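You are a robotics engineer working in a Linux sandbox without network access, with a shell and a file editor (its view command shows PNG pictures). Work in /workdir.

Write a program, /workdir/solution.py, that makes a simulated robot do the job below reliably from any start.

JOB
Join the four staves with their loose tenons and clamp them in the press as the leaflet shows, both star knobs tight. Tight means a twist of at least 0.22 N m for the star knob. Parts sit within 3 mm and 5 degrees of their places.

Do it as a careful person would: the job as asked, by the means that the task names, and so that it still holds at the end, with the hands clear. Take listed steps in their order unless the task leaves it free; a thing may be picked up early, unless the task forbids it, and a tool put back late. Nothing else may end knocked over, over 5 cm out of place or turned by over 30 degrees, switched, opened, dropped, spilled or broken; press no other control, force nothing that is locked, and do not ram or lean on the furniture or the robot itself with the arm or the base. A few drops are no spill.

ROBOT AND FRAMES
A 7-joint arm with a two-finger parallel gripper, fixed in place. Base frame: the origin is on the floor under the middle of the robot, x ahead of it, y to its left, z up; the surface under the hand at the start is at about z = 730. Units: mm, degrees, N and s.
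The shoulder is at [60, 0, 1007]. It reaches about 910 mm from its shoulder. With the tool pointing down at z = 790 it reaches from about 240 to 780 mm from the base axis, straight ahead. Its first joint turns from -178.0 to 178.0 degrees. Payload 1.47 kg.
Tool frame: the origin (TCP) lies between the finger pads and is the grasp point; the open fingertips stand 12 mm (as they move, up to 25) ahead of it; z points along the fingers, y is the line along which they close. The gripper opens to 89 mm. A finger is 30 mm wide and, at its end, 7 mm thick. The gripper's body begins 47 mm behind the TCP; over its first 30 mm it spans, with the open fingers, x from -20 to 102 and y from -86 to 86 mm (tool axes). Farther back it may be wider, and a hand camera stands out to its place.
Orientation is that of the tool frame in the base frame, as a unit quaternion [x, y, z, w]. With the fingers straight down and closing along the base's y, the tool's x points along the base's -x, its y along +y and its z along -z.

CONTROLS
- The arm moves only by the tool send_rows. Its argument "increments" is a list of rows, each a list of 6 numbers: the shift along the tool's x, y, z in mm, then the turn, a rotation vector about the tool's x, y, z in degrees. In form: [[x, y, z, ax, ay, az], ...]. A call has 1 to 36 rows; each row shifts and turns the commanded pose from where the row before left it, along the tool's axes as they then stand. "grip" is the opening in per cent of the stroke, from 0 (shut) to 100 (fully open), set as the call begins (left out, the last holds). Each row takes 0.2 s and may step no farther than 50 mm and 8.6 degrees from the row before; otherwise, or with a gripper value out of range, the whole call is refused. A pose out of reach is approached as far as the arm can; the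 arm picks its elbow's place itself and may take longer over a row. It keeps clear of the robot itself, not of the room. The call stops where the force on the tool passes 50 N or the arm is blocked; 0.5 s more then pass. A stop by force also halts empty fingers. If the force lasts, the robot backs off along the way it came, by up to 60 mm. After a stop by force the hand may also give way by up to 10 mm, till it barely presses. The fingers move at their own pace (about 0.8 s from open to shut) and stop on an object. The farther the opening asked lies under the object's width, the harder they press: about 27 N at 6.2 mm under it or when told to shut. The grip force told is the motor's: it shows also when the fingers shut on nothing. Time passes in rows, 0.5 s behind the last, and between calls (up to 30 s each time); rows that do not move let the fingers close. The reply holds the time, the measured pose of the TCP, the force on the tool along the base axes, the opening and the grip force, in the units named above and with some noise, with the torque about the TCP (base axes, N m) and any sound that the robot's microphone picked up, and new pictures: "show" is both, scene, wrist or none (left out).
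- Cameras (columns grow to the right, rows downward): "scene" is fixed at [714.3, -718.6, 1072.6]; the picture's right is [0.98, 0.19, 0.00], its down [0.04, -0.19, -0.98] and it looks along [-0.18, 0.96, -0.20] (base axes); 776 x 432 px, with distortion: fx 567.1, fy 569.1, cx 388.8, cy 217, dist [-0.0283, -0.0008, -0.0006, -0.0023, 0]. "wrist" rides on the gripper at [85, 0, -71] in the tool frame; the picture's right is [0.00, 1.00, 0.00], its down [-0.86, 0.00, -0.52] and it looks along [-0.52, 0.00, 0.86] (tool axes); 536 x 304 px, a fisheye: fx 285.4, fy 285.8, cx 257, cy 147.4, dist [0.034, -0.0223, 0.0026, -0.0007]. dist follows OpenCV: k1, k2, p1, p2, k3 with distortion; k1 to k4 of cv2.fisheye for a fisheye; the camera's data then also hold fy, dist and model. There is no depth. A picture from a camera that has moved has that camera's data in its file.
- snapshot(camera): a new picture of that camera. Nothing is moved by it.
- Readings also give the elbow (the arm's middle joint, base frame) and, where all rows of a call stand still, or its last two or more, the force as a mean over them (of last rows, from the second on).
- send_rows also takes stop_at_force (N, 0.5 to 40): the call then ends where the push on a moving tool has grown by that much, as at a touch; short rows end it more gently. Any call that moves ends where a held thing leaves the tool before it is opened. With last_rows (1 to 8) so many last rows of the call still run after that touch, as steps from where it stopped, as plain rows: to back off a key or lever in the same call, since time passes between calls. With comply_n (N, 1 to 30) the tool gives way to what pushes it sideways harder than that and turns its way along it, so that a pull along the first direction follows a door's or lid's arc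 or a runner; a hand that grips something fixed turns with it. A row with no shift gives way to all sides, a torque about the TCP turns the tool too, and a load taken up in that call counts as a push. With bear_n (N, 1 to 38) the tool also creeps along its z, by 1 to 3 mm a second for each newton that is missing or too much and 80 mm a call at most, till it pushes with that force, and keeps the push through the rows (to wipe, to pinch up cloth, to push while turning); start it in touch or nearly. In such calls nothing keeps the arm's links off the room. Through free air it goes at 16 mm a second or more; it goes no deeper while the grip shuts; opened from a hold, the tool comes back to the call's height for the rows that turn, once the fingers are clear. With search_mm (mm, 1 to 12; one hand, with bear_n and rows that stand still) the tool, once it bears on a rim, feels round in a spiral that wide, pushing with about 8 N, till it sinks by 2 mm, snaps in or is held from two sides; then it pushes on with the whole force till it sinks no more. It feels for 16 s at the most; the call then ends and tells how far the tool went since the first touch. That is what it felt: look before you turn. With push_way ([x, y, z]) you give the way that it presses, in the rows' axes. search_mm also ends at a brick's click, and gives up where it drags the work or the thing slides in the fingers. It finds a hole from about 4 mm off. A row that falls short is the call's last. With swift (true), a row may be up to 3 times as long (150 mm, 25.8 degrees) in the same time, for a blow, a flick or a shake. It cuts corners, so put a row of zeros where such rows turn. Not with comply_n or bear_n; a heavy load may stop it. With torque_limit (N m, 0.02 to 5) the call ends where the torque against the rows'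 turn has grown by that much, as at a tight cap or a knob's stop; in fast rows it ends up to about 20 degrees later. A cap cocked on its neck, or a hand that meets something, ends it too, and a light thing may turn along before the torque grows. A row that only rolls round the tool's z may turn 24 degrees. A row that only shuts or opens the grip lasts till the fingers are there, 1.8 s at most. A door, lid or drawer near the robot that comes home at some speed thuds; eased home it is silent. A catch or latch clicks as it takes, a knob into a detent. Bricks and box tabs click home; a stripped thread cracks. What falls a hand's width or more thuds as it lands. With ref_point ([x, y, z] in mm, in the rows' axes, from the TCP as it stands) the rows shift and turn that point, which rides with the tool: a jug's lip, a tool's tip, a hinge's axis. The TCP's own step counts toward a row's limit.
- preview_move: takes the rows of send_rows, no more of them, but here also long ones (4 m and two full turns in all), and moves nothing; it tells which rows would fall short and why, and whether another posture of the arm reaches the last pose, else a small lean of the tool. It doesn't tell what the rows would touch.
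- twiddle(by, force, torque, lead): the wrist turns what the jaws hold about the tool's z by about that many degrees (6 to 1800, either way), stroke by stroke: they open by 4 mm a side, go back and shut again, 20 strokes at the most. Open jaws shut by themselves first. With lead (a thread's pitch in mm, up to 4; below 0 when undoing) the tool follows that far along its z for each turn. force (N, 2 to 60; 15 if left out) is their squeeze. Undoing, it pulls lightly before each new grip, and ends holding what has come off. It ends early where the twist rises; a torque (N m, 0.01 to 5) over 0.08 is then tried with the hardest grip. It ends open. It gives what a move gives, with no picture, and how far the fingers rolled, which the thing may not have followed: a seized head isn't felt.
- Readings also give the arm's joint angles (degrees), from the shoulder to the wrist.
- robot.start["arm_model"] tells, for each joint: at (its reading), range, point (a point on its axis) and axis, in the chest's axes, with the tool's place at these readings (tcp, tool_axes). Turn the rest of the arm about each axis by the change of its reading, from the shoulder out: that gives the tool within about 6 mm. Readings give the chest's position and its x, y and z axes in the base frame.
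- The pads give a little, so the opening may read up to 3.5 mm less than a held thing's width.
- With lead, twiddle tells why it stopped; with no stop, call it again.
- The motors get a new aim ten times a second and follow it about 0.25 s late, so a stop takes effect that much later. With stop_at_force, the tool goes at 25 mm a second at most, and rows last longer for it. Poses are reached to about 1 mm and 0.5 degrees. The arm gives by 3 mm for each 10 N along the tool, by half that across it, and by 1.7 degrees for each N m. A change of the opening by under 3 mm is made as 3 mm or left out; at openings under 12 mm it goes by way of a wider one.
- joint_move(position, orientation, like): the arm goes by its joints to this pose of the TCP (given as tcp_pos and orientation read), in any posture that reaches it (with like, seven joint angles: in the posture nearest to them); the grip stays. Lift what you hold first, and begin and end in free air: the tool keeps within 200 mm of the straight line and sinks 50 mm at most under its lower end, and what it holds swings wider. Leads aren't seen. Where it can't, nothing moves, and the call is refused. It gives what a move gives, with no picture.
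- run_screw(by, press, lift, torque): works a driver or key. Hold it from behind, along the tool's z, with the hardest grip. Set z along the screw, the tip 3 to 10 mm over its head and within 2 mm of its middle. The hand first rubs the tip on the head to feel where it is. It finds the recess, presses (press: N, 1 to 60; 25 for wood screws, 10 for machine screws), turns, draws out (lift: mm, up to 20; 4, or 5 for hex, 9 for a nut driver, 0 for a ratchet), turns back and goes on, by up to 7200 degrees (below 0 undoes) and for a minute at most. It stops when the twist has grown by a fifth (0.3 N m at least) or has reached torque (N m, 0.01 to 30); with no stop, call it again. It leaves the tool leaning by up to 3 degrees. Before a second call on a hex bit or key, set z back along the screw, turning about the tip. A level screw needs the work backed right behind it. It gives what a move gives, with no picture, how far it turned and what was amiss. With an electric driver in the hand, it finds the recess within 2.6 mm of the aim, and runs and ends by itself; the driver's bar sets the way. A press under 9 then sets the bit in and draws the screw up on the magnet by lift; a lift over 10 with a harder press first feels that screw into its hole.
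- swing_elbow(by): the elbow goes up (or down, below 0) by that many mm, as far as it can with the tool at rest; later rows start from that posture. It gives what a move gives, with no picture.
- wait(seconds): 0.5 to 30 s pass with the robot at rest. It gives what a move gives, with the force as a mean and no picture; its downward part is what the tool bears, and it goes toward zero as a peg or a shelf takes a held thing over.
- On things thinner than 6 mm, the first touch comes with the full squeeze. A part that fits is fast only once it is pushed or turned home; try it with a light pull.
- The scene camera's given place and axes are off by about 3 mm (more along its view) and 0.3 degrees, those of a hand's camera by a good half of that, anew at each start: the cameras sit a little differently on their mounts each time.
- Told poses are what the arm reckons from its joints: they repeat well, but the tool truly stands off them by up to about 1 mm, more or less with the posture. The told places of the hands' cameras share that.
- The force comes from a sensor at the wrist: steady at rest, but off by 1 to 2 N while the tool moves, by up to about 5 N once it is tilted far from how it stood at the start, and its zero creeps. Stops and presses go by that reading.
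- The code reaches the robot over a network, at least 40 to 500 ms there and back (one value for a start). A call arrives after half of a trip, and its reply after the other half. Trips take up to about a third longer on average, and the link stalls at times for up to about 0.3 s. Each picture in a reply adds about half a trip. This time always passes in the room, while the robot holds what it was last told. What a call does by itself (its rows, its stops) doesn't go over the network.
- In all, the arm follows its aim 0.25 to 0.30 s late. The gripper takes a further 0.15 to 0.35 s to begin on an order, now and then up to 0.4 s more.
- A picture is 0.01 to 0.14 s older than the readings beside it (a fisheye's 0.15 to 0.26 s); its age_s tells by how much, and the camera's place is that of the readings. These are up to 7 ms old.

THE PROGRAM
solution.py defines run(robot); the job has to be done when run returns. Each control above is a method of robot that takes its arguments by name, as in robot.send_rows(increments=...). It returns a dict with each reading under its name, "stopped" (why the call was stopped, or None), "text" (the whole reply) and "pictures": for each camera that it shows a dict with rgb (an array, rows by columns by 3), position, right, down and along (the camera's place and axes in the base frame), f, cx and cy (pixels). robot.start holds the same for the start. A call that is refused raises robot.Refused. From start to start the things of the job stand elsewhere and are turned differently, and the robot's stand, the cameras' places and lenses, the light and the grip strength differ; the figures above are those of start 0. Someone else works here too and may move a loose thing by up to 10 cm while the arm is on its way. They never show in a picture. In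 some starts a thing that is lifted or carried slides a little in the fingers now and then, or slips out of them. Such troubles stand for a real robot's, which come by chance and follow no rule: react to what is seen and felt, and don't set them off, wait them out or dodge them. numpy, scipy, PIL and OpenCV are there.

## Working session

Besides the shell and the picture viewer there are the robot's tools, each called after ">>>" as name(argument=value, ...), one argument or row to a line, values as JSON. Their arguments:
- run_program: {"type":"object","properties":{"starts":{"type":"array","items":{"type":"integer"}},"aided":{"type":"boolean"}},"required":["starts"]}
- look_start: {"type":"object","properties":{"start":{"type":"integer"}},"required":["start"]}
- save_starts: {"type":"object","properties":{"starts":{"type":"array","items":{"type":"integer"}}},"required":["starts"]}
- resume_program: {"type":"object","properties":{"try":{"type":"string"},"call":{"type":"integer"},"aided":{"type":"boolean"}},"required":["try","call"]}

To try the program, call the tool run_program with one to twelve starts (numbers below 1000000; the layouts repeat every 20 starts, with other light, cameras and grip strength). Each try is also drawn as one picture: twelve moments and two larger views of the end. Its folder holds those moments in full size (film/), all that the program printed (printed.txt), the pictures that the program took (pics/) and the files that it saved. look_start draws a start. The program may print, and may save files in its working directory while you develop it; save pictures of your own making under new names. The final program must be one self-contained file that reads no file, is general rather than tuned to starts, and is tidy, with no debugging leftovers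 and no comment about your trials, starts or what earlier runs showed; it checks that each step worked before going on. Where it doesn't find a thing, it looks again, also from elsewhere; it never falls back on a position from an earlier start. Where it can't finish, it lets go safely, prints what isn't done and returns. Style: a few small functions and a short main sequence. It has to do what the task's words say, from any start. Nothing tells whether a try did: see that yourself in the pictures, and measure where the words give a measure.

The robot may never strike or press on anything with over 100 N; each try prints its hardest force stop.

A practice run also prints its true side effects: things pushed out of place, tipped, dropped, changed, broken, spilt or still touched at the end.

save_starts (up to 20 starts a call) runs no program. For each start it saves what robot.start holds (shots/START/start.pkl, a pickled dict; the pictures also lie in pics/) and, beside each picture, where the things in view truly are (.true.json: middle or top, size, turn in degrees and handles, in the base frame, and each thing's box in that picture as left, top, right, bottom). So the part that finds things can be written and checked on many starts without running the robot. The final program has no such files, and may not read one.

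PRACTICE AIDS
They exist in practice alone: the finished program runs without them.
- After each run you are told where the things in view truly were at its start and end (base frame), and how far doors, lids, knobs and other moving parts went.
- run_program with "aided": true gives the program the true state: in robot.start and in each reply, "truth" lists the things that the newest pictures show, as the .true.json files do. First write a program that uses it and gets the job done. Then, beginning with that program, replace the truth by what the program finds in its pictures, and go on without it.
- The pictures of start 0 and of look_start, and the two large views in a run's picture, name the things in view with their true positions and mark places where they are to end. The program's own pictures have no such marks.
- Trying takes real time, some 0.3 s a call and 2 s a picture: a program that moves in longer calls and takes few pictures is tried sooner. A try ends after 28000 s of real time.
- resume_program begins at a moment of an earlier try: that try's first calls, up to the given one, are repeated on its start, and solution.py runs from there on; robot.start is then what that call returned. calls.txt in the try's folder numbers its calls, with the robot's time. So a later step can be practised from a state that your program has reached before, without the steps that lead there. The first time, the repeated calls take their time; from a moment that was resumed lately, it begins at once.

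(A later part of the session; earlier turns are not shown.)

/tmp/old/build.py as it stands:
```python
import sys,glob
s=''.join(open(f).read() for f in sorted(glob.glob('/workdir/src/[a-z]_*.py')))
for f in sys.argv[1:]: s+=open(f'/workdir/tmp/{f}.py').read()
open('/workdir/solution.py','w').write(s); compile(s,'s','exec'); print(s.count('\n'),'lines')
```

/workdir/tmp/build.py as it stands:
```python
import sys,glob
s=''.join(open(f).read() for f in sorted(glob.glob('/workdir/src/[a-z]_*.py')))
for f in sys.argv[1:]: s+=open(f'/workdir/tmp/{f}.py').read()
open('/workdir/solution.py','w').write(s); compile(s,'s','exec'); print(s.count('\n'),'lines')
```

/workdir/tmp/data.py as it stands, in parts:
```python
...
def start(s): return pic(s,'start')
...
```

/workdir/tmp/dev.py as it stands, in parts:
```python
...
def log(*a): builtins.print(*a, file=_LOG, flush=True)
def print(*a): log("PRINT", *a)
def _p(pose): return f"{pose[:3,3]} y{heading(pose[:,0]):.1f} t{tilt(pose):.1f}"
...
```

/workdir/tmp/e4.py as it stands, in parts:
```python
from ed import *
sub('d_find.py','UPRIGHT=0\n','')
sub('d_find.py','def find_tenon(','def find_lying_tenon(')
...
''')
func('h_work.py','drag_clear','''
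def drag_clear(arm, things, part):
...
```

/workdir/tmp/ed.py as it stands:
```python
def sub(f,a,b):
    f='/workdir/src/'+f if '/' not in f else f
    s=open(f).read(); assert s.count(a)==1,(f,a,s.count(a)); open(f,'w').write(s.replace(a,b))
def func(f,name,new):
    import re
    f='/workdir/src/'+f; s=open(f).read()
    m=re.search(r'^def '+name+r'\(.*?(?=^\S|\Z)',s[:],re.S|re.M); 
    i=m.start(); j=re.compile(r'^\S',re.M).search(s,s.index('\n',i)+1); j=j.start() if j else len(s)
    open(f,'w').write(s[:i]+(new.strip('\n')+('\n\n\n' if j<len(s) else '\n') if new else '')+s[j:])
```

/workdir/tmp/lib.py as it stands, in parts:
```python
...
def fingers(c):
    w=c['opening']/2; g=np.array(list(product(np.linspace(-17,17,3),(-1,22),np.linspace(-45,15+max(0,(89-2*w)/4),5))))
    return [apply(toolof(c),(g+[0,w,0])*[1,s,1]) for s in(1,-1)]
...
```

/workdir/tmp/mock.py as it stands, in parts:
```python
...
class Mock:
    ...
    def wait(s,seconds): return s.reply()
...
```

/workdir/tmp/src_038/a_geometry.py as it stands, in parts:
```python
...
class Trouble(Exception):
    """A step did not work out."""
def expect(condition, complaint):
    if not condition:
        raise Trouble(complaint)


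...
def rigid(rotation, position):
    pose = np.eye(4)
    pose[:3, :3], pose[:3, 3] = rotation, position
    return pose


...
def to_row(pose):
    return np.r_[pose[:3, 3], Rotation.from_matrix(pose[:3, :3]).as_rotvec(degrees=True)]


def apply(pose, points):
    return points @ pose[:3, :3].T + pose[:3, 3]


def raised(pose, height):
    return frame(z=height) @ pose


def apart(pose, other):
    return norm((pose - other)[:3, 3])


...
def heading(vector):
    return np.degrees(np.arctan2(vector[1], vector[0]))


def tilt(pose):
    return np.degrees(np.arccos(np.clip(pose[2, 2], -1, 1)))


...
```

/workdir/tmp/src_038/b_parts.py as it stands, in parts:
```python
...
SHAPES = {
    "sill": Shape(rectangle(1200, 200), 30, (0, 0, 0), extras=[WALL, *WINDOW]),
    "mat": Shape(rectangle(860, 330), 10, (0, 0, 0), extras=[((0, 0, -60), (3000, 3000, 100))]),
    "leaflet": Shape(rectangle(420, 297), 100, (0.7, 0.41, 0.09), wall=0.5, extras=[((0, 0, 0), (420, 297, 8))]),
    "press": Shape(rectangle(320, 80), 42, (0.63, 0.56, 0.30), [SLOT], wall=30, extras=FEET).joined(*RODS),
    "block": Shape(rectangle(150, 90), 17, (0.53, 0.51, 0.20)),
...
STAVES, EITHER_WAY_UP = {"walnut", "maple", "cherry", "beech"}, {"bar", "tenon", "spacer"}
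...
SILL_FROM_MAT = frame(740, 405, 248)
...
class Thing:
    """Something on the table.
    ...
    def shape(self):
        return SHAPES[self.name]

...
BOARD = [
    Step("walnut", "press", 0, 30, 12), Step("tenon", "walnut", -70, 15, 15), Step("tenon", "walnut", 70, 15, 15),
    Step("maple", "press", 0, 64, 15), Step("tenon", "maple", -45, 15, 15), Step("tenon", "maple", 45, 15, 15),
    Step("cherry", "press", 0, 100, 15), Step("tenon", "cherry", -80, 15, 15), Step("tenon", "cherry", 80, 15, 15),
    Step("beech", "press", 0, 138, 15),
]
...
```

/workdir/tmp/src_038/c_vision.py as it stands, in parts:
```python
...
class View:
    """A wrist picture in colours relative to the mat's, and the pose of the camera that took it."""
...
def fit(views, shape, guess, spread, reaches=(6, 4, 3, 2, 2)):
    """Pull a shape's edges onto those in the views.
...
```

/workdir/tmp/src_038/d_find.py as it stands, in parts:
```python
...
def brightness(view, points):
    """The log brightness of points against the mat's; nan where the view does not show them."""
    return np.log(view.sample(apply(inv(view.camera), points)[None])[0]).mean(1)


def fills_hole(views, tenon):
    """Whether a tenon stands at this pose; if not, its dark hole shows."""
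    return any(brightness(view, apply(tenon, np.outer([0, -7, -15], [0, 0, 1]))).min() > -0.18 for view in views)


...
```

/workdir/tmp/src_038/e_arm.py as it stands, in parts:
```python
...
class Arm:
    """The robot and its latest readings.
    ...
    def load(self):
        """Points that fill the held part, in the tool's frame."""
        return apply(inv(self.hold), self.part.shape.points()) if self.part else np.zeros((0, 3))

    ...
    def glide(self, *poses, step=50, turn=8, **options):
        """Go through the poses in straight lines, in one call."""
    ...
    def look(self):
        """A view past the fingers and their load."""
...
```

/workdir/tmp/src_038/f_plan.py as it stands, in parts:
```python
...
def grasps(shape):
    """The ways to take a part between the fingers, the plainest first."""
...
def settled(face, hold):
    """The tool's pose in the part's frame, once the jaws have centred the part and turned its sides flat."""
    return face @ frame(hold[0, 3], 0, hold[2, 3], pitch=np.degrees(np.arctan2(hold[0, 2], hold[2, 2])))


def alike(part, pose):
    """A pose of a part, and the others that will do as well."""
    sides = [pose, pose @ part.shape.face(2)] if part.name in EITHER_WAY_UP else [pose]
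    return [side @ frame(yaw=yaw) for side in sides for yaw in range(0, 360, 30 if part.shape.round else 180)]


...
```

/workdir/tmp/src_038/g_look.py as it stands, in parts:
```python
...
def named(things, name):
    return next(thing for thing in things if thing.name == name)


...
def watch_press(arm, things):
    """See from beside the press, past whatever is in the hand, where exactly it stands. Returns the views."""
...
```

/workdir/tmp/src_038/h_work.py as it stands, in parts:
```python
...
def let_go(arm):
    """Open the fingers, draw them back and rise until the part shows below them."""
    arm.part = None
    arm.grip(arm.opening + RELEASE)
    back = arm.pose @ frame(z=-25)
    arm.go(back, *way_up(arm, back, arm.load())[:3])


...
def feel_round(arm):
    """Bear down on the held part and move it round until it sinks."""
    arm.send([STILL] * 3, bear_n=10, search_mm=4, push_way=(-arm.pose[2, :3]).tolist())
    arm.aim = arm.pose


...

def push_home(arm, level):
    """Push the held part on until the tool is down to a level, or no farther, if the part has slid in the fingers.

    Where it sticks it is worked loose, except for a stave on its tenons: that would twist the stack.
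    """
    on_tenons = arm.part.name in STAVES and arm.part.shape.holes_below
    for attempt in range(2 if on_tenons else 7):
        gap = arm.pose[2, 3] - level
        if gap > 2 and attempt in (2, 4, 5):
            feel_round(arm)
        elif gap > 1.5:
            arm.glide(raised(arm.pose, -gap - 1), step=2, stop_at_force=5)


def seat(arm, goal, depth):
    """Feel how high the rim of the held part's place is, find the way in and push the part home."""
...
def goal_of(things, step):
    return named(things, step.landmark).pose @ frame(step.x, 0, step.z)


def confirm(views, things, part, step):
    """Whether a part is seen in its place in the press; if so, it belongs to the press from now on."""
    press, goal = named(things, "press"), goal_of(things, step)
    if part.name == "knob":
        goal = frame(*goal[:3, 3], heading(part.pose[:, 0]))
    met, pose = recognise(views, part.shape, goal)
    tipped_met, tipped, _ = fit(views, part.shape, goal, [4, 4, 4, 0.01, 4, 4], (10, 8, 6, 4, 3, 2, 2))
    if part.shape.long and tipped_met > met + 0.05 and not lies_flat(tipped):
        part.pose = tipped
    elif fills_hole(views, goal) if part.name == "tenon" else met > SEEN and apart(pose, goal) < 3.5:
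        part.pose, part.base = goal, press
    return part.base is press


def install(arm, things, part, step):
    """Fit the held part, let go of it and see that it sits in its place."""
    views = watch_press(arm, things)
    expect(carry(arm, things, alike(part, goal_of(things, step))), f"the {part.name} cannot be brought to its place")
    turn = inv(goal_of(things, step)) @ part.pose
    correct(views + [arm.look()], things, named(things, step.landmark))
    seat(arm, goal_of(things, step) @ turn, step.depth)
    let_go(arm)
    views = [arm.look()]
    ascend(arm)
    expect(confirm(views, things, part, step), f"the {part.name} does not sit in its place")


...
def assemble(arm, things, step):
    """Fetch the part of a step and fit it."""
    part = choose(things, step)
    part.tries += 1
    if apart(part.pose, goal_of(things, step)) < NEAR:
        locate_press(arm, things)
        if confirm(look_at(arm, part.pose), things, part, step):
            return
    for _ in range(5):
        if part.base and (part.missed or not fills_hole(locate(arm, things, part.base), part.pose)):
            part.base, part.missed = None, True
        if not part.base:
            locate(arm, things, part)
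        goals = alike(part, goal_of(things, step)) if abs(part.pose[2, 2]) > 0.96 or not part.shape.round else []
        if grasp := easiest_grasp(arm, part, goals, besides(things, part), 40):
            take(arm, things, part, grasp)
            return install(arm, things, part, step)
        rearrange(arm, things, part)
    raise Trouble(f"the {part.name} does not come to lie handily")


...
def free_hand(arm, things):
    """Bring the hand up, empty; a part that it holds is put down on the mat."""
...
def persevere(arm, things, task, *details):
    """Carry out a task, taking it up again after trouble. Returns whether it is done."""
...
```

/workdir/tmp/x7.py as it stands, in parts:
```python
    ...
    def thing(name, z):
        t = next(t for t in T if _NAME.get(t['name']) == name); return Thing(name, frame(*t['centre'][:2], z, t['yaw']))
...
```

View /workdir/tmp/a.png

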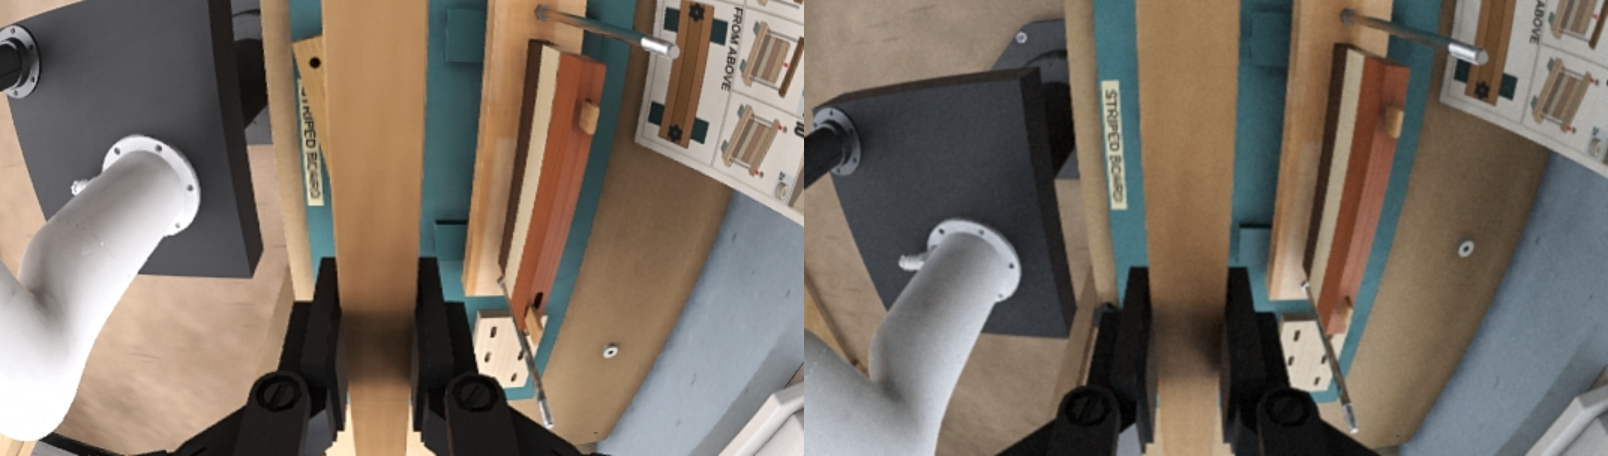

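```bash
cd /workdir/tmp; cat > /tmp/e5.py <<'EOF'
import sys; sys.path.insert(0,'/workdir/tmp')
from ed import *
func('d_find.py','fills_hole','''def fills_hole(views, tenon, unseen=-1):
    """Whether a tenon stands at this pose; if not, its dark hole shows. unseen: the brightness of what is hidden."""
    axis = apply(tenon, np.outer([0, -7, -15], [0, 0, 1]))
    return any(np.nan_to_num(brightness(view, axis), nan=unseen).min() > -0.18 for view in views)
''')
func('h_work.py','push_home','''def push_home(arm, level):
    """Push the held part on until the tool is down to a level, or no farther, if the part has slid in the fingers.

    Where it sticks it is worked loose, except in a tenon joint: that would twist the stack or tip the tenon.
    """
    tenon, on_tenons = arm.part.name == "tenon", arm.part.name in STAVES and arm.part.shape.holes_below
    for attempt in range(2 if tenon or on_tenons else 7):
        gap = arm.pose[2, 3] - level
        if gap > 2 and attempt in (2, 4, 5):
            feel_round(arm)
        elif gap > 1.5:
            arm.glide(raised(arm.pose, -gap - 1), step=2, stop_at_force=5)
    expect(not tenon or arm.pose[2, 3] - level < 5, "the tenon sticks in its mortise")
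''')
sub('h_work.py','''def confirm(views, things, part, step):''','''def tenon_steps(step):
    """The steps that set the tenons onto which a step's stave goes."""
    return BOARD[:BOARD.index(step)][-2:] if step.part in STAVES else []


def fitted(things, step):
    """The part that sits in a step's place; None if there is none."""
    inside = (thing for thing in things if thing.name == step.part and thing.base is named(things, "press"))
    return next((part for part in inside if apart(part.pose, goal_of(things, step)) < 20), None)


def check_tenons(views, things, step):
    """See that the tenons for a stave still stand; a try that failed may have pulled or knocked one out."""
    for tenon in [fitted(things, below) for below in tenon_steps(step)]:
        if not fills_hole(views, tenon.pose, unseen=0):
            tenon.base, tenon.missed = None, True
            raise Trouble("a tenon has left its mortise")


def confirm(views, things, part, step):''')
sub('h_work.py','''    views = watch_press(arm, things)
    expect(carry''','''    views = watch_press(arm, things)
    if part.tries > 1:
        check_tenons(views, things, step)
    expect(carry''')
sub('h_work.py','''    """Fetch the part of a step and fit it."""
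''','''    """Fetch the part of a step and fit it; a tenon that has come out goes back in first."""
    for below in tenon_steps(step):
        if not fitted(things, below):
            assemble(arm, things, below)
''')
EOF
python /tmp/e5.py; cd ..; python tmp/build.py; cd tmp; python mock.py 103 | tail -2
cat > c2.py <<'EOF'
from lib import *
import json
def view(n):
    j=json.load(open(f'/workdir/runs/038_start527/pics/{n:03d}_wrist.json')); j['rgb']=cv2.imread(f'/workdir/runs/038_start527/pics/{n:03d}_wrist.png')[...,::-1]
    ax=Rotation.from_matrix([j[a] for a in ("right","down","along")]).as_matrix().T
    return View(j,rigid(ax,j['position']))
M,L=pickle.load(open(sorted(glob.glob('/workdir/runs/034_start507/state*.pkl'))[1],'rb'))
for a,p,b in L: print(a,p[:3,3],round(heading(p[:,0])),round(tilt(p)),b)
ns=[int(f[-13:-10]) for f in sorted(glob.glob('/workdir/runs/038_start527/pics/0[0-7]?_wrist.png'))]
for n in ns: print(n,view(n).camera[:3,3],view(n).camera[:3,2])
EOF
python c2.py
```

```text
1502 lines
   spacer t0 lean 45 cost 11 w24.0 3.3s
460 calls [np.float64(975.5), np.float64(975.3)]
mat [405.04 140.2  740.01] -90 0 None
leaflet [669.56 409.08 871.39] -91 63 None
press [455.22 140.65 782.03] -90 0 None
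block [ 490.88 -154.77  757.01] -90 0 None
walnut [256.74 236.95 782.  ] -89 0 None
maple [308.27 456.59 774.  ] -83 0 None
cherry [533.68 451.68 776.  ] 85 0 None
bar [316.2   86.94 762.  ] -85 0 None
beech [400.83 520.56 778.01] -64 0 None
spacer [ 405.17 -129.95  750.01] -21 0 None
spacer [687.71  15.51 740.01] 2 0 None
knob [ 333.88 -217.46  763.  ] -21 0 None
knob [222.47 -78.1  751.01] 170 48 None
tenon [ 466.89 -104.76  775.01] -90 0 3
tenon [ 514.89 -104.77  775.01] -90 0 3
tenon [ 466.88 -154.76  775.01] -90 0 3
tenon [ 514.88 -154.77  775.01] -90 0 3
tenon [ 466.88 -204.76  775.01] -90 0 3
tenon [ 514.88 -204.77  775.01] -90 0 3
0 [ 287.4  340.3 1154.6] [ 0.52 -0.   -0.86]
3 [ 369.1  394.  1157.2] [ 0.02 -0.02 -1.  ]
7 [ 485.   264.7 1157.2] [ 0.01 -0.02 -1.  ]
10 [ 550.6  103.9 1157.7] [ 0.   -0.02 -1.  ]
14 [ 556.3  -70.7 1157.2] [-0.   -0.02 -1.  ]
17 [ 502.4 -236.7 1157.3] [-0.01 -0.02 -1.  ]
21 [ 395.3 -373.5 1157.7] [-0.02 -0.01 -1.  ]
24 [ 247.6 -465.6 1157.7] [-0.01 -0.   -1.  ]
28 [  77.6 -502.  1157.4] [-0.02  0.   -1.  ]
31 [ -94.9 -478.  1157.4] [-0.02  0.01 -1.  ]
35 [ 216.5  475.5 1157.6] [ 0.02 -0.01 -1.  ]
38 [  44.1  500.1 1157.8] [ 0.02 -0.   -1.  ]
42 [-126.7  463.9 1157.6] [ 0.02  0.   -1.  ]
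46 [ 453.9  147.  1153.4] [-0.   -0.02 -1.  ]
49 [ 452.   224.3 1120.3] [ 0.   -0.52 -0.85]
53 [451.9 224.2 952.3] [ 0.   -0.52 -0.85]
58 [ 453.2  130.9 1152.9] [ 0.    0.02 -1.  ]
61 [ 452.4   55.3 1120.2] [-0.    0.51 -0.86]
65 [452.6  55.2 952.8] [-0.    0.51 -0.86]
70 [ 206.4  298.5 1157.5] [ 0.02 -0.02 -1.  ]
73 [ 315.8  211.1 1157.5] [ 0.02 -0.02 -1.  ]
78 [256.8 181.8 958.1] [-0.01  0.39 -0.92]
```

```bash
cd /workdir/tmp; cat >> c2.py <<'EOF'
press=L[2][1]; vs=[view(n) for n in (46,49,53,58,61,65)]
met,pose,corr=fit(vs,SHAPES['press'],press,[5,5,2,.01,.01,2,3,3,3,.3,.3,.3],(20,16,12,8,6,4,3,2,2,2)); print(met,pose[:3,3],to_row(corr))
S=pickle.load(open('/workdir/runs/034_start507/start.pkl','rb')); extra={k:S[k] for k in('arm_model','chest axes','chest position')}
open('x7.py','w').write(f'''
_L={[(a,np.round(p,5).tolist(),b) for a,p,b in L]}
_C={corr.tolist()}
def _go(robot):
    robot.start = {{**robot._r.wait(seconds=0.5), **{extra}, "pictures": robot._r.snapshot(camera="wrist")["pictures"]}}
    arm = Arm(robot); arm.mount = arm.mount @ np.array(_C)
    things = [Thing(n, np.array(p)) for n, p, b in _L]
    for t, (n, p, b) in zip(things, _L): t.base = things[b] if b is not None else None
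    arm.walls = [Thing("sill", things[0].pose @ SILL_FROM_MAT)]
    press, T = things[2], things[-6:]; press.pose[:2, 3] = 454.6, 140.3
    for t, step in zip((things[4], T[0], T[1], things[5]), BOARD): t.pose, t.base = goal_of(things, step), press
    g = grasps(SHAPES["tenon"])[0]; hold = settled(g.face, g.hold); part = T[2]
    goal = min(alike(part, goal_of(things, BOARD[4]))[:2], key=lambda p: -(p @ hold)[:3, 0] @ arm.pose[:3, 0])
    goal[:2, 3] = arm.pose[:2, 3]; log("goal", _p(goal), _p(goal_of(things, BOARD[4])))
    part.pose, part.base, part.tries, arm.part, arm.hold = goal, None, 1, part, hold
    try: seat(arm, goal, 15); let_go(arm); arm.look()
    except Trouble as e: print(e); arm.aim = arm.pose
    free_hand(arm, things)
    real = part.pose
    part.pose, part.base = goal_of(things, BOARD[4]), press   # make believe
    things.append(Thing("spacer", real)); named(things, "cherry").tries = 1
    persevere(arm, things, assemble, BOARD[5]); things.pop()
    builtins.print("done", persevere(arm, things, assemble, BOARD[6]))
_run0 = _go
''')
EOF
python c2.py | tail -1; cd ..; python tmp/build.py dev x7
```

```text
0.8259115801677804 [454.37 138.4  781.82] [-0.68  0.55  1.36  0.01  0.1  -0.02]
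1601 lines
```

>>> resume_program(
  try="038_start527",
  call=225,
  aided=true,
)

```text
start 527: the program ran to its end; ended at 2410 s after 1182 calls; force stops 1, the hardest at 50 N; side effects: none; picture: runs/040_start527/film.png
truly, at the start (base frame, mm): walnut stave middle [256.0, 236.0, 761.0], turned 91.0 degrees; loose tenon middle [466.0, -105.0, 760.0], turned -90.0 degrees; loose tenon middle [466.0, -155.0, 760.0], turned -90.0 degrees; maple stave middle [308.0, 456.0, 757.0], turned 97.0 degrees; loose tenon middle [466.0, -205.0, 760.0], turned -90.0 degrees; loose tenon middle [514.0, -105.0, 760.0], turned -90.0 degrees; cherry stave middle [533.0, 451.0, 758.0], turned -94.0 degrees; loose tenon middle [514.0, -155.0, 760.0], turned -90.0 degrees; loose tenon middle [514.0, -205.0, 760.0], turned -90.0 degrees; beech stave middle [401.0, 520.0, 759.0], turned 116.0 degrees; clamp bar middle [315.0, 86.0, 751.0], turned 95.0 degrees; nylon spacer middle [404.0, -130.0, 745.0], turned 116.0 degrees; nylon spacer middle [687.0, 15.0, 735.0], turned 111.0 degrees; star knob middle [333.0, -217.0, 752.0], turned 39.0 degrees; star knob middle [226.0, -85.0, 744.0], turned 89.0 degrees; panel press middle [455.0, 140.0, 854.0], turned -90.0 degrees
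truly, at the end (base frame, mm): walnut stave middle [455.0, 140.0, 791.0], turned 90.0 degrees; loose tenon middle [347.0, 386.0, 743.0], turned 129.0 degrees; maple stave middle [456.0, 141.0, 829.0], turned 90.0 degrees; cherry stave middle [455.0, 141.0, 864.0], turned -89.0 degrees; loose tenon middle [514.0, -205.0, 760.0], turned -90.0 degrees; beech stave middle [401.0, 520.0, 759.0], turned 116.0 degrees; clamp bar middle [315.0, 86.0, 751.0], turned 95.0 degrees; nylon spacer middle [404.0, -130.0, 745.0], turned 116.0 degrees; nylon spacer middle [687.0, 15.0, 735.0], turned 111.0 degrees; star knob middle [333.0, -217.0, 752.0], turned 39.0 degrees; star knob middle [515.0, 366.0, 752.0], turned -90.0 degrees; panel press middle [455.0, 140.0, 854.0], turned -90.0 degrees; striped board parts board middle [405.0, 140.0, 735.0], turned -90.0 degrees; striped board leaflet middle [691.0, 409.0, 863.0], turned -91.0 degrees; tenon block middle [490.0, -155.0, 749.0], turned -90.0 degrees
done True
```

```bash
cd /workdir; head -22 runs/040_start527/log.txt | cut -c1-150; grep -v "^  [0-9]" runs/040_start527/log.txt | tail -n +8 | cut -c1-150
```

```text
goal [454.4 185.6 861. ] y90.0 t0.0 [454.6 185.3 861. ] y-90.0 t0.0
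> seat tenon tool goal [454.4 185.6 873.5] @call 0
  1 send16  t392 [449.3, 186.0, 899.7] e[ 0.9  0.4 -0.8] F[0.2, 0.4, 0.5] M[-0.05, 0.02, 0.01] op6.1 J3 6.1 J7 115.5 
  2 send16 {'stop_at_force': 2.5} t395 [449.4, 185.4, 885.8] e[ 1.  -0.2  7.3] F[0.0, 0.3, 0.7] M[-0.03, 0.01, 0.0] op6.1 J3 6.2 J7 115.5 stopped in r
touch: 12.3 off [ 0.2 -1.   0.1] (0.0s)
  3 send5  t396 [447.6, 186.4, 891.0] e[-0.8  0.8  0.2] F[0.0, 0.3, 0.2] M[-0.05, -0.01, 0.0] op6.1 J3 6.3 J7 115.7 
  4 send10 {'stop_at_force': 7} t399 [448.5, 186.2, 885.8] e[0.1 0.6 7.3] F[0.1, 0.2, 0.8] M[-0.05, -0.01, 0.0] op6.1 J3 6.3 J7 115.7 stopped in row 8
touch: 12.3 off [-0.6 -0.1  0.1] (0.0s)
  5 send6  t401 [453.8, 185.0, 890.8] e[-0.6 -0.6  0. ] F[-0.6, 0.3, -0.1] M[-0.07, -0.1, 0.01] op6.1 J3 6.1 J7 115.1 
  6 send9 {'stop_at_force': 2.5} t403 [454.3, 185.7, 879.1] e[-0.1  0.1  0.3] F[-0.1, 0.2, 0.4] M[-0.03, -0.03, 0.01] op6.1 J3 6.2 J7 115.3 
touch: 5.6 off [-0.1  0.1 -0.2] (0.0s)
  7 send6 {'stop_at_force': 5} t404 [454.6, 185.9, 878.3] e[0.3 0.2 8.5] F[-0.2, 0.3, 0.6] M[-0.03, -0.01, 0.01] op6.1 J3 6.2 J7 115.3 stopped in row 
  8 send6 {'stop_at_force': 5} t406 [454.5, 185.8, 878.3] e[-0.1 -0.1  8.5] F[-0.2, 0.6, 0.8] M[-0.07, -0.01, 0.0] op6.1 J3 6.2 J7 115.3 stopped in ro
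PRINT the tenon sticks in its mortise
  9 send8  t408 [454.2, 184.7, 1067.7] e[-0.3 -1.1  0.1] F[0.0, 0.4, 0.1] M[-0.05, 0.0, 0.0] op6.1 J3 6.4 J7 114.2 
> set_aside  @call 9
  10 join  t411 [332.2, 383.1, 1067.7] e[ 0.9 -0.6  0.2] F[0.3, 0.3, 0.4] M[-0.05, 0.04, 0.0] op6.1 J3 6.7 J7 84.4 
  11 send9  t414 [331.2, 383.5, 842.7] e[-0.1 -0.2  0.2] F[0.2, 0.3, -0.1] M[-0.05, 0.03, 0.0] op6.1 J3 1.8 J7 85.1 
  12 send15 {'stop_at_force': 5} t417 [331.5, 383.6, 788.1] e[ 0.2 -0.1 -0.4] F[0.0, 0.3, 0.3] M[-0.04, 0.0, 0.0] op6.1 J3 1.8 J7 85.5 
  13 send10 {'stop_at_force': 2.5} t420 [331.4, 384.1, 779.8] e[0.1 0.4 3.3] F[0.4, 0.1, 0.2] M[0.0, 0.05, 0.0] op6.1 J3 1.8 J7 85.5 stopped in row 9:
  14 send1 {'grip': 22.58426966292135} t421 [331.5, 384.1, 779.8] e[0.1 0.  0. ] F[0.4, 0.0, -0.1] M[0.0, 0.05, 0.01] op20.0 J3 1.8 J7 85.5  mean forc
  15 send5  t423 [331.3, 383.6, 865.2] e[-0.2 -0.6  0.4] F[0.1, 0.2, -0.1] M[-0.03, 0.0, 0.0] op20.0 J3 2.4 J7 85.1 
==== assemble (Step(part='tenon', landmark='maple', x=45, z=15, depth=15),) @call 17
> locate block @call 17
refit: block met 0.92 [ 490.4 -153.   757. ] y-90.0 t0.0 moved [-1.7 -0.5  0.   0. ] T[490.0, -155.0, 749.0] y-90.0 t0 d(local)[ 2.  -0.4  0.5] (0.0s)
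easiest_grasp: cost 0.0 face [0. 0. 1.] lean 0 at [-0.   0.  12.5] open 28 (0.1s)
refit: block met 0.77 [ 489.4 -154.   757. ] y-89.9 t0.0 moved [ 1.  -1.  -0.   0.1] T[490.0, -155.0, 749.0] y-90.0 t0 d(local)[1.  0.6 0.5] (0.0s)
refit: press met 0.67 [453.8 141.3 782. ] y-89.9 t0.0 moved [-1.  -0.8 -0.   0.1] T[455.0, 140.0, 854.0] y-90.0 t0 d(local)[ 1.3  1.2 93. ] (0.0s)
refit: maple met 0.75 [453.9 141.2 846. ] y-89.7 t0.0 moved [ 0.1  0.2 -0.   0.2] T[454.0, 140.0, 829.0] y90.0 t0 d(local)[ 1.2  0.1 -0. ] (0.0s)
> seat tenon tool goal [454.2  96.4 873.1] @call 39
touch: 14.9 off [0.3 0.7 0.2] (0.0s)
touch: 7.5 off [ 0.  -0.2 -0.4] (0.0s)
refit: tenon met 0.36 [454.7  97.4 861. ] y-89.1 t0.0 moved [-1.2  0.5 -0.   0.6] T[455.0, 95.0, 846.0] y-89.0 t0 d(local)[ 2.4  0.3 -0. ] (0.0s)
==== assemble (Step(part='cherry', landmark='press', x=0, z=100, depth=15),) @call 49
> locate cherry @call 49
refit: cherry met 0.77 [531.7 451.8 776. ] y85.9 t0.0 moved [-0.1  2.  -0.   0.4] T[533.0, 451.0, 758.0] y-94.0 t0 d(local)[-0.7 -1.4 -0. ] (0.0s)
easiest_grasp: cost 0.0 face [0. 0. 1.] lean 0 at [-0.   0.   2.9] open 40 (0.4s)
refit: cherry met 0.77 [532.5 449.9 776. ] y85.9 t0.0 moved [-1.8 -1.  -0.  -0. ] T[533.0, 451.0, 758.0] y-94.0 t0 d(local)[ 1.2 -0.4 -0. ] (0.0s)
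refit: press met 0.69 [454.5 138.7 782. ] y-89.9 t0.0 moved [ 2.6  0.7 -0.   0. ] T[455.0, 140.0, 854.0] y-90.0 t0 d(local)[-1.3  0.5 93. ] (0.0s)
PRINT setback: a tenon has left its mortise
> set_aside  @call 67
refit: press met 0.64 [454.2 141.4 782. ] y-89.6 t0.0 moved [-2.8 -0.3 -0.   0.3] T[455.0, 140.0, 854.0] y-90.0 t0 d(local)[ 1.4  0.8 93. ] (0.0s)
refit: tenon met 0.41 [452.5 188.6 861. ] y-86.6 t0.0 moved [-2.2 -1.3 -0.   2.8] T[455.0, 95.0, 846.0] y-89.0 t0 d(local)[93.5 -3.1 -0. ] (0.0s)
> locate tenon @call 86
find: tenon met 0.34 [303.2  44.4 743. ] y5.5 t90.0 T[455.0, 95.0, 846.0] y-89.0 t0 d(local)[156.  103.  -20.8] (1.3s)
find: tenon met 0.31 [233.9  77.4 733. ] y140.8 t90.0 T[455.0, 95.0, 846.0] y-89.0 t0 d(local)[-160.3  113.   168.3] (1.1s)
find: tenon met 0.29 [447.6 417.9 781. ] y24.1 t90.0 T[347.0, 386.0, 743.0] y129.0 t90 d(local)[-104.8  -38.     3. ] (29.6s)
find: tenon met 0.41 [535.1 570.1 733. ] y60.5 t90.0 T[347.0, 386.0, 743.0] y129.0 t90 d(local)[-252.8   10.   -58. ] (1.2s)
find: tenon met 0.30 [432.9 469.2 781. ] y58.6 t90.0 T[347.0, 386.0, 743.0] y129.0 t90 d(local)[-115.8  -38.   -14.8] (52.0s)
find: tenon met 0.32 [452.4 422.7 781. ] y46.1 t90.0 T[347.0, 386.0, 743.0] y129.0 t90 d(local)[-99.6 -38.  -35.5] (0.8s)
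PRINT setback: the tenon is nowhere to be seen
refit: press met 0.68 [454.1 141.2 782. ] y-89.8 t0.0 moved [ 0.2 -0.1 -0.  -0.2] T[455.0, 140.0, 854.0] y-90.0 t0 d(local)[ 1.2  0.9 93. ] (0.0s)
refit: tenon met 0.43 [454.9 182.9 861. ] y-88.4 t0.0 moved [3.2 1.  0.  1.2] T[455.0, 95.0, 846.0] y-89.0 t0 d(local)[87.9 -2.4 -0. ] (0.0s)
> locate tenon @call 194
refit: tenon met 0.38 [453.4 185.  861. ] y-91.4 t0.0 moved [-1.3 -1.   0.  -1.5] T[455.0, 95.0, 846.0] y-89.0 t0 d(local)[89.9  3.8 -0. ] (0.0s)
find: tenon met 0.29 [317.1 238.9 765. ] y99.6 t90.0 T[347.0, 386.0, 743.0] y129.0 t90 d(local)[140. -22.  69.] (1.3s)
find: tenon met 0.35 [302.7  71.2 743. ] y173.3 t90.0 T[455.0, 95.0, 846.0] y-89.0 t0 d(local)[-148.5  103.    56.4] (1.6s)
find: tenon met 0.30 [412.4  21.6 755. ] y7.7 t90.0 T[455.0, 95.0, 846.0] y-89.0 t0 d(local)[ 52.  91. -52.] (30.8s)
find: tenon met 0.28 [443.1 175.8 785. ] y93.4 t90.0 T[455.0, 95.0, 846.0] y-89.0 t0 d(local)[-81.4  61.   22.1] (1.4s)
find: tenon met 0.32 [440.7 480.7 743. ] y37.1 t90.0 T[347.0, 386.0, 743.0] y129.0 t90 d(local)[-131.8   -0.    33.9] (47.2s)
find: tenon met 0.31 [382.3 649.1 733. ] y128.3 t90.0 T[347.0, 386.0, 743.0] y129.0 t90 d(local)[-184.7   10.  -175.7] (0.8s)
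PRINT setback: the tenon is nowhere to be seen
refit: press met 0.70 [454.3 141.2 782. ] y-89.8 t0.0 moved [ 0.   0.2 -0.  -0. ] T[455.0, 140.0, 854.0] y-90.0 t0 d(local)[ 1.2  0.7 93. ] (0.0s)
refit: tenon met 0.43 [455.  183.4 861. ] y-88.9 t0.0 moved [ 2.7  0.8 -0.   0.7] T[455.0, 95.0, 846.0] y-89.0 t0 d(local)[88.3 -1.6 -0. ] (0.0s)
> locate tenon @call 302
refit: tenon met 0.35 [455.5 184.9 861. ] y-89.8 t0.0 moved [-1.3  1.1 -0.   0.2] T[455.0, 95.0, 846.0] y-89.0 t0 d(local)[89.9 -0.9 -0. ] (0.0s)
find: tenon met 0.39 [302.6  49.1 743. ] y5.5 t90.0 T[455.0, 95.0, 846.0] y-89.0 t0 d(local)[156.1 103.  -16.2] (1.3s)
find: tenon met 0.31 [233.6  59.2 733. ] y39.7 t90.0 T[455.0, 95.0, 846.0] y-89.0 t0 d(local)[193.2 113.  128.8] (1.3s)
find: tenon met 0.30 [236.3 518.3 733. ] y78.8 t90.0 T[347.0, 386.0, 743.0] y129.0 t90 d(local)[-108.4   10.   149.2] (27.6s)
find: tenon met 0.30 [229.8 407.4 733. ] y140.5 t90.0 T[347.0, 386.0, 743.0] y129.0 t90 d(local)[-104.1   10.    73. ] (1.4s)
find: tenon met 0.31 [433.4 467.3 781. ] y61.9 t90.0 T[347.0, 386.0, 743.0] y129.0 t90 d(local)[-112.4  -38.   -22.9] (45.2s)
find: tenon met 0.30 [453.2 423.3 781. ] y49.3 t90.0 T[347.0, 386.0, 743.0] y129.0 t90 d(local)[-97.5 -38.  -41.2] (1.0s)
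PRINT setback: the tenon is nowhere to be seen
refit: press met 0.68 [454.  141.5 782. ] y-89.7 t0.0 moved [-0.3 -0.4 -0.   0.1] T[455.0, 140.0, 854.0] y-90.0 t0 d(local)[ 1.5  1.  93. ] (0.0s)
refit: tenon met 0.44 [454.8 182.9 861. ] y-88.8 t0.0 moved [3.5 1.1 0.  0.7] T[455.0, 95.0, 846.0] y-89.0 t0 d(local)[87.9 -1.7 -0. ] (0.0s)
> locate tenon @call 407
refit: tenon met 0.38 [453.8 183.6 861. ] y-85.6 t0.0 moved [ 0.1 -0.6 -0.   4.3] T[455.0, 95.0, 846.0] y-89.0 t0 d(local)[88.4 -5.6 -0. ] (0.0s)
find: tenon met 0.28 [429.  140.3 785. ] y142.7 t90.0 T[455.0, 95.0, 846.0] y-89.0 t0 d(local)[-48.2  61.   -5.3] (2.2s)
find: tenon met 0.32 [301.9  54.3 743. ] y5.9 t90.0 T[455.0, 95.0, 846.0] y-89.0 t0 d(local)[156.5 103.   -9.7] (1.6s)
find: tenon met 0.32 [411.1   9.1 755. ] y3.4 t90.0 T[455.0, 95.0, 846.0] y-89.0 t0 d(local)[ 48.9  91.  -68.2] (31.9s)
find: tenon met 0.30 [436.1 173.7 785. ] y138.8 t90.0 T[455.0, 95.0, 846.0] y-89.0 t0 d(local)[-66.   61.  -31.8] (1.4s)
find: tenon met 0.32 [380.6 651.7 733. ] y137.8 t90.0 T[347.0, 386.0, 743.0] y129.0 t90 d(local)[-153.5   10.  -204.4] (48.3s)
find: tenon met 0.32 [232.1 493.7 733. ] y28.9 t90.0 T[347.0, 386.0, 743.0] y129.0 t90 d(local)[ 48.4  10.  164.8] (1.3s)
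PRINT setback: the tenon is nowhere to be seen
refit: press met 0.70 [454.1 141.2 782. ] y-89.9 t0.0 moved [ 0.3  0.1  0.  -0.2] T[455.0, 140.0, 854.0] y-90.0 t0 d(local)[ 1.2  0.9 93. ] (0.0s)
refit: tenon met 0.44 [454.6 183.3 861. ] y-87.5 t0.0 moved [2.8 0.6 0.  2.1] T[455.0, 95.0, 846.0] y-89.0 t0 d(local)[88.2 -3.4 -0. ] (0.0s)
> locate tenon @call 515
refit: tenon met 0.43 [454.5 183.4 861. ] y-83.5 t0.0 moved [ 0.3  0.1 -0.   6.5] T[455.0, 95.0, 846.0] y-89.0 t0 d(local)[87.9 -9.6 -0. ] (0.0s)
find: tenon met 0.34 [301.6  58.9 743. ] y5.8 t90.0 T[455.0, 95.0, 846.0] y-89.0 t0 d(local)[156.3 103.   -5.3] (1.3s)
find: tenon met 0.35 [301.6  65.7 743. ] y2.5 t90.0 T[455.0, 95.0, 846.0] y-89.0 t0 d(local)[154.5 103.   -7.6] (1.4s)
find: tenon met 0.30 [411.6  21.1 755. ] y7.2 t90.0 T[455.0, 95.0, 846.0] y-89.0 t0 d(local)[ 52.3  91.  -52.8] (25.7s)
find: tenon met 0.31 [443.  174.9 785. ] y93.4 t90.0 T[455.0, 95.0, 846.0] y-89.0 t0 d(local)[-80.4  61.   22.3] (2.2s)
find: tenon met 0.37 [353.9 645.  733. ] y157.5 t90.0 T[347.0, 386.0, 743.0] y129.0 t90 d(local)[ -92.7   10.  -227. ] (45.1s)
find: tenon met 0.30 [423.2 491.8 781. ] y58.3 t90.0 T[347.0, 386.0, 743.0] y129.0 t90 d(local)[-130.   -38.     5.7] (1.5s)
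PRINT setback: the tenon is nowhere to be seen
refit: press met 0.66 [453.9 141.4 782. ] y-89.8 t0.0 moved [-0.2 -0.2  0.   0.1] T[455.0, 140.0, 854.0] y-90.0 t0 d(local)[ 1.4  1.1 93. ] (0.0s)
refit: tenon met 0.42 [454.7 183.1 861. ] y-88.1 t0.0 moved [3.3 1.  0.  1.4] T[455.0, 95.0, 846.0] y-89.0 t0 d(local)[88.1 -2.6 -0. ] (0.0s)
> locate tenon @call 623
refit: tenon met 0.39 [455.6 184.3 861. ] y-89.0 t0.0 moved [-0.6  1.2 -0.   1. ] T[455.0, 95.0, 846.0] y-89.0 t0 d(local)[89.2 -2.2 -0. ] (0.0s)
find: tenon met 0.40 [300.3  22.9 743. ] y-3.1 t90.0 T[455.0, 95.0, 846.0] y-89.0 t0 d(local)[150.6 103.  -65.4] (1.2s)
find: tenon met 0.29 [236.5 -60.8 733. ] y53.0 t90.0 T[466.0, -205.0, 760.0] y-90.0 t0 d(local)[ 22.9  27.  285. ] (1.3s)
find: tenon met 0.31 [597.7 682.9 733. ] y70.2 t90.0 T[347.0, 386.0, 743.0] y129.0 t90 d(local)[-364.2   10.  -120.7] (23.9s)
find: tenon met 0.24 [537.5 690.2 733. ] y96.6 t90.0 T[347.0, 386.0, 743.0] y129.0 t90 d(local)[-280.2   10.  -209.4] (1.5s)
find: tenon met 0.31 [454.9 420.8 781. ] y61.2 t90.0 T[347.0, 386.0, 743.0] y129.0 t90 d(local)[-82.4 -38.  -62.8] (44.1s)
find: tenon met 0.42 [520.2 570.9 733. ] y50.3 t90.0 T[347.0, 386.0, 743.0] y129.0 t90 d(local)[-252.9   10.    -0.3] (1.0s)
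easiest_grasp: None (0.4s)
easiest_grasp: None (0.6s)
easiest_grasp: None (1.5s)
> locate tenon @call 727
refit: tenon met 0.10 [496.  576.8 733. ] y50.2 t90.0 moved [-0.6 -0.   0.3  0. ] T[347.0, 386.0, 743.0] y129.0 t90 d(local)[-241.9   10.    22.8] (0.
find: tenon met 0.40 [353.1 614.2 733. ] y69.2 t90.0 T[347.0, 386.0, 743.0] y129.0 t90 d(local)[-215.4   10.    90.4] (1.3s)
find: tenon met 0.27 [234.  551.3 733. ] y52.4 t90.0 T[347.0, 386.0, 743.0] y129.0 t90 d(local)[-62.   10.  205.4] (1.2s)
find: tenon met 0.32 [231.8 -32.9 733. ] y140.7 t90.0 T[466.0, -205.0, 760.0] y-90.0 t0 d(local)[-290.2   27.    30.1] (27.1s)
find: tenon met 0.32 [236.1 -61.6 733. ] y57.2 t90.0 T[466.0, -205.0, 760.0] y-90.0 t0 d(local)[  3.9  27.  285.9] (1.3s)
find: tenon met 0.32 [234.3 -56.3 733. ] y41.3 t90.0 T[466.0, -205.0, 760.0] y-90.0 t0 d(local)[ 76.   27.  279.6] (48.4s)
find: tenon met 0.36 [235.6 -59.1 733. ] y54.4 t90.0 T[466.0, -205.0, 760.0] y-90.0 t0 d(local)[ 15.3  27.  287.3] (0.9s)
easiest_grasp: None (0.2s)
easiest_grasp: None (0.2s)
easiest_grasp: None (0.7s)
> locate knob @call 820
find: knob met 0.61 [221.5 -77.3 750.3] y170.8 t46.8 T[226.0, -85.0, 744.0] y89.0 t45 d(local)[-0.6  1.7  0.7] (0.8s)
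easiest_grasp: None (1.6s)
easiest_grasp: cost 52.2 face [0. 0. 1.] lean 65 at [11.9  0.  13.1] open 64 (1.8s)
827 joint_move EXC it found no way there; nothing moved
refit: knob met 0.70 [220.5 -78.4 748.7] y168.5 t46.1 moved [ 1.6  0.7 -1.4 -2. ] T[226.0, -85.0, 744.0] y89.0 t45 d(local)[-2.3  1.1  2.1] (0.0s)
refit: knob met 0.32 [220.4 -78.4 749.6] y-171.5 t46.1 moved [ 1.5  0.6 -0.6 -2.5] T[226.0, -85.0, 744.0] y89.0 t45 d(local)[-1.4  1.4  1.3] (0.0s)
refit: knob met 0.69 [220.5 -78.6 748.6] y167.8 t45.8 moved [ 1.3  1.3 -1.5 17.2] T[226.0, -85.0, 744.0] y89.0 t45 d(local)[-2.4  1.1  2.2] (0.0s)
> set_aside  @call 838
> locate tenon @call 845
refit: tenon met 0.25 [236.  -57.7 733. ] y52.6 t90.0 moved [ 1.4  0.  -0.5  0. ] T[466.0, -205.0, 760.0] y-90.0 t0 d(local)[ 22.6  27.  287.2] (0.0s)
find: tenon met 0.35 [234.8 -22.3 733. ] y40.6 t90.0 T[455.0, 95.0, 846.0] y-89.0 t0 d(local)[243.5 113.   69.3] (1.3s)
find: tenon met 0.34 [234.2  -9.7 733. ] y40.5 t90.0 T[455.0, 95.0, 846.0] y-89.0 t0 d(local)[235.8 113.   79. ] (1.5s)
find: tenon met 0.31 [234.5 -21.2 733. ] y43.3 t90.0 T[455.0, 95.0, 846.0] y-89.0 t0 d(local)[240.1 113.   81.8] (23.9s)
find: tenon met 0.34 [238.8 -72.9 733. ] y49.3 t90.0 T[466.0, -205.0, 760.0] y-90.0 t0 d(local)[ 48.1  27.  273.3] (1.1s)
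find: tenon met 0.30 [446.7 417.1 781. ] y21.2 t90.0 T[347.0, 386.0, 743.0] y129.0 t90 d(local)[-104.2  -38.     7.9] (43.9s)
find: tenon met 0.35 [493.7 567.5 733. ] y61.5 t90.0 T[347.0, 386.0, 743.0] y129.0 t90 d(local)[-229.5   10.   -27.2] (0.9s)
easiest_grasp: None (0.3s)
easiest_grasp: None (0.4s)
easiest_grasp: None (1.4s)
> locate knob @call 938
find: knob met 0.60 [510.2 519.3 763. ] y63.1 t0.0 T[511.0, 519.0, 752.0] y3.0 t0 d(local)[ 0.1 -0.9  0.5] (0.6s)
easiest_grasp: cost 2.5 face [0. 0. 1.] lean 10 at [ 1.1  0.  11.3] open 59 (5.1s)
refit: knob met 0.61 [512.  518.3 763. ] y62.6 t0.0 moved [-0.1 -2.1 -0.  -0.4] T[511.0, 519.0, 752.0] y3.0 t0 d(local)[0.2 1.2 0.5] (0.0s)
refit: knob met 0.37 [512.  518.2 763. ] y76.6 t0.0 moved [-0.9 -1.9 -0.  -6.5] T[511.0, 519.0, 752.0] y3.0 t0 d(local)[0.6 1.1 0.5] (0.0s)
refit: knob met 0.61 [512.  518.3 763. ] y61.5 t0.0 moved [ 0.6 -2.  -0.  18.4] T[511.0, 519.0, 752.0] y3.0 t0 d(local)[0.1 1.2 0.5] (0.0s)
> set_aside  @call 953
> locate tenon @call 961
refit: tenon met 0.14 [496.9 568.4 733. ] y59.8 t90.0 moved [ 2.3  0.   2.4 -0. ] T[347.0, 386.0, 743.0] y129.0 t90 d(local)[-233.   10.  -23.] (0.0s)
find: tenon met 0.44 [354.8 627.9 733. ] y88.2 t90.0 T[347.0, 386.0, 743.0] y129.0 t90 d(local)[-242.1   10.    14.9] (1.4s)
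find: tenon met 0.41 [501.2 575.1 733. ] y49.4 t90.0 T[347.0, 386.0, 743.0] y129.0 t90 d(local)[-243.9   10.    20.8] (1.3s)
find: tenon met 0.30 [413.9  33.1 755. ] y175.6 t90.0 T[455.0, 95.0, 846.0] y-89.0 t0 d(local)[-36.2  91.   79.9] (22.2s)
find: tenon met 0.30 [432.8 164.6 785. ] y-0.9 t90.0 T[455.0, 95.0, 846.0] y-89.0 t0 d(local)[23.2 61.  84.3] (0.9s)
find: tenon met 0.33 [587.7 594.2 733. ] y123.2 t90.0 T[347.0, 386.0, 743.0] y129.0 t90 d(local)[ -42.6   10.  -300.3] (38.1s)
find: tenon met 0.30 [445.5 439.  781. ] y50.3 t90.0 T[347.0, 386.0, 743.0] y129.0 t90 d(local)[-103.7  -38.   -26.9] (0.9s)
PRINT setback: the tenon is nowhere to be seen
> locate block @call 1054
refit: block met 0.90 [ 490.3 -153.4  757. ] y-90.0 t0.0 moved [-0.6  0.9  0.  -0.1] T[490.0, -155.0, 749.0] y-90.0 t0 d(local)[ 1.6 -0.3  0.5] (0.0s)
easiest_grasp: cost 0.0 face [0. 0. 1.] lean 0 at [-0.   0.  12.5] open 28 (0.2s)
refit: block met 0.92 [ 489.6 -153.6  757. ] y-90.0 t0.0 moved [ 0.2 -0.7 -0.   0. ] T[490.0, -155.0, 749.0] y-90.0 t0 d(local)[1.4 0.4 0.5] (0.0s)
refit: press met 0.68 [454.1 141.4 782. ] y-89.8 t0.0 moved [ 0.   0.2 -0.  -0. ] T[455.0, 140.0, 854.0] y-90.0 t0 d(local)[ 1.4  0.9 93. ] (0.0s)
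refit: maple met 0.70 [454.1 141.4 846. ] y-89.7 t0.0 moved [-0.1 -0.2 -0.  -0.1] T[455.0, 140.0, 829.0] y90.0 t0 d(local)[ 1.4  0.9 -0. ] (0.0s)
> seat tenon tool goal [453.8 186.8 873.3] @call 1076
touch: 14.8 off [-0.2 -0.8 -0.3] (0.0s)
touch: 14.7 off [ 0.  -0.1  0.2] (0.0s)
touch: 13.6 off [-0.1  0.6  0.2] (0.0s)
touch: 14.6 off [-0.2 -0.2 -0.3] (0.0s)
touch: 15.0 off [ 0.3 -0.3  0.1] (0.0s)
touch: 14.7 off [-0.2  0.2  0. ] (0.0s)
touch: 14.6 off [ 0.6 -0.4 -0.1] (0.0s)
touch: 14.6 off [-0.6  0.6 -0.1] (0.0s)
refit: tenon met 0.26 [454.9 185.7 861. ] y-89.5 t0.0 moved [ 0.8  1.  -0.   0.1] T[455.0, 186.0, 846.0] y90.0 t0 d(local)[-0.3  0.1 -0. ] (0.0s)
> locate cherry @call 1098
refit: cherry met 0.15 [296.4 462.9 776. ] y123.2 t0.0 moved [ 0.2 -2.4  0.   3.1] T[332.0, 483.0, 749.0] y-57.0 t90 d(local)[ -2.7 -40.8  -9. ] (0.0s
find: cherry met 0.75 [315.7 473.8 749. ] y-56.7 t90.0 T[332.0, 483.0, 749.0] y-57.0 t90 d(local)[ 1.2 -0.  -0.7] (4.4s)
darkness_of_holes: 0.01 (0.0s)
darkness_of_holes: -0.03 (0.0s)
easiest_grasp: None (0.1s)
easiest_grasp: None (0.2s)
easiest_grasp: cost 11.2 face [ 0.  1. -0.] lean 45 at [ 6.5  0.  10.7] open 58 (1.2s)
refit: cherry met 0.81 [318.1 471.8 749. ] y-56.6 t90.0 moved [ 2.9  0.  -0.9  0. ] T[332.0, 483.0, 749.0] y-57.0 t90 d(local)[-1.7 -0.   0.3] (0.0s)
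> set_aside  @call 1120
> locate cherry @call 1128
refit: cherry met 0.60 [294.2 386.  854. ] y-174.3 t90.0 moved [-0.  -0.4 -0.9 -0. ] T[295.0, 404.0, 854.0] y-178.0 t90 d(local)[0.  1.1 0. ] (0.0s)
darkness_of_holes: -0.05 (0.0s)
easiest_grasp: cost 8.0 face [0. 0. 1.] lean 32 at [4.8 0.  7.1] open 40 (2.9s)
refit: cherry met 0.47 [293.8 425.9 854. ] y-161.6 t90.0 moved [ 0.  -0.3  3.9 -0. ] T[295.0, 404.0, 855.0] y0.0 t90 d(local)[-1.  -0.5 -3.9] (0.0s)
refit: press met 0.60 [454.2 141.5 782. ] y-89.9 t0.0 moved [-0.1  0.1 -0.  -0.1] T[455.0, 140.0, 854.0] y-90.0 t0 d(local)[ 1.5  0.8 93. ] (0.0s)
refit: press met 0.57 [454.4 141.4 782. ] y-89.8 t0.0 moved [ 0.1  0.2 -0.   0.1] T[455.0, 140.0, 854.0] y-90.0 t0 d(local)[ 1.4  0.6 93. ] (0.0s)
> seat cherry tool goal [454.3 146.  888.7] @call 1156
touch: 19.3 off [10.8 -0.3  0.2] (0.0s)
touch: 19.2 off [ 9.6 -0.6  0. ] (0.0s)
touch: 19.2 off [10.7  0.1 -0.5] (0.0s)
touch: 19.2 off [10.1 -0.1 -0. ] (0.0s)
touch: 19.1 off [10.6  0.3  0.3] (0.0s)
touch: 19.2 off [10.1  0.4 -0.2] (0.0s)
touch: 19.4 off [10.1 -0.4 -0. ] (0.0s)
touch: 17.2 off [9.4 0.6 0.3] (0.0s)
touch: 11.8 off [ 6.3 -0.2 -0.1] (0.0s)
refit: cherry met 0.77 [455.1 139.6 882. ] y-89.2 t0.0 moved [1.8 0.8 0.  0.6] T[455.0, 141.0, 864.0] y-89.0 t0 d(local)[-1.4 -0.1 -0. ] (0.0s)
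END
```

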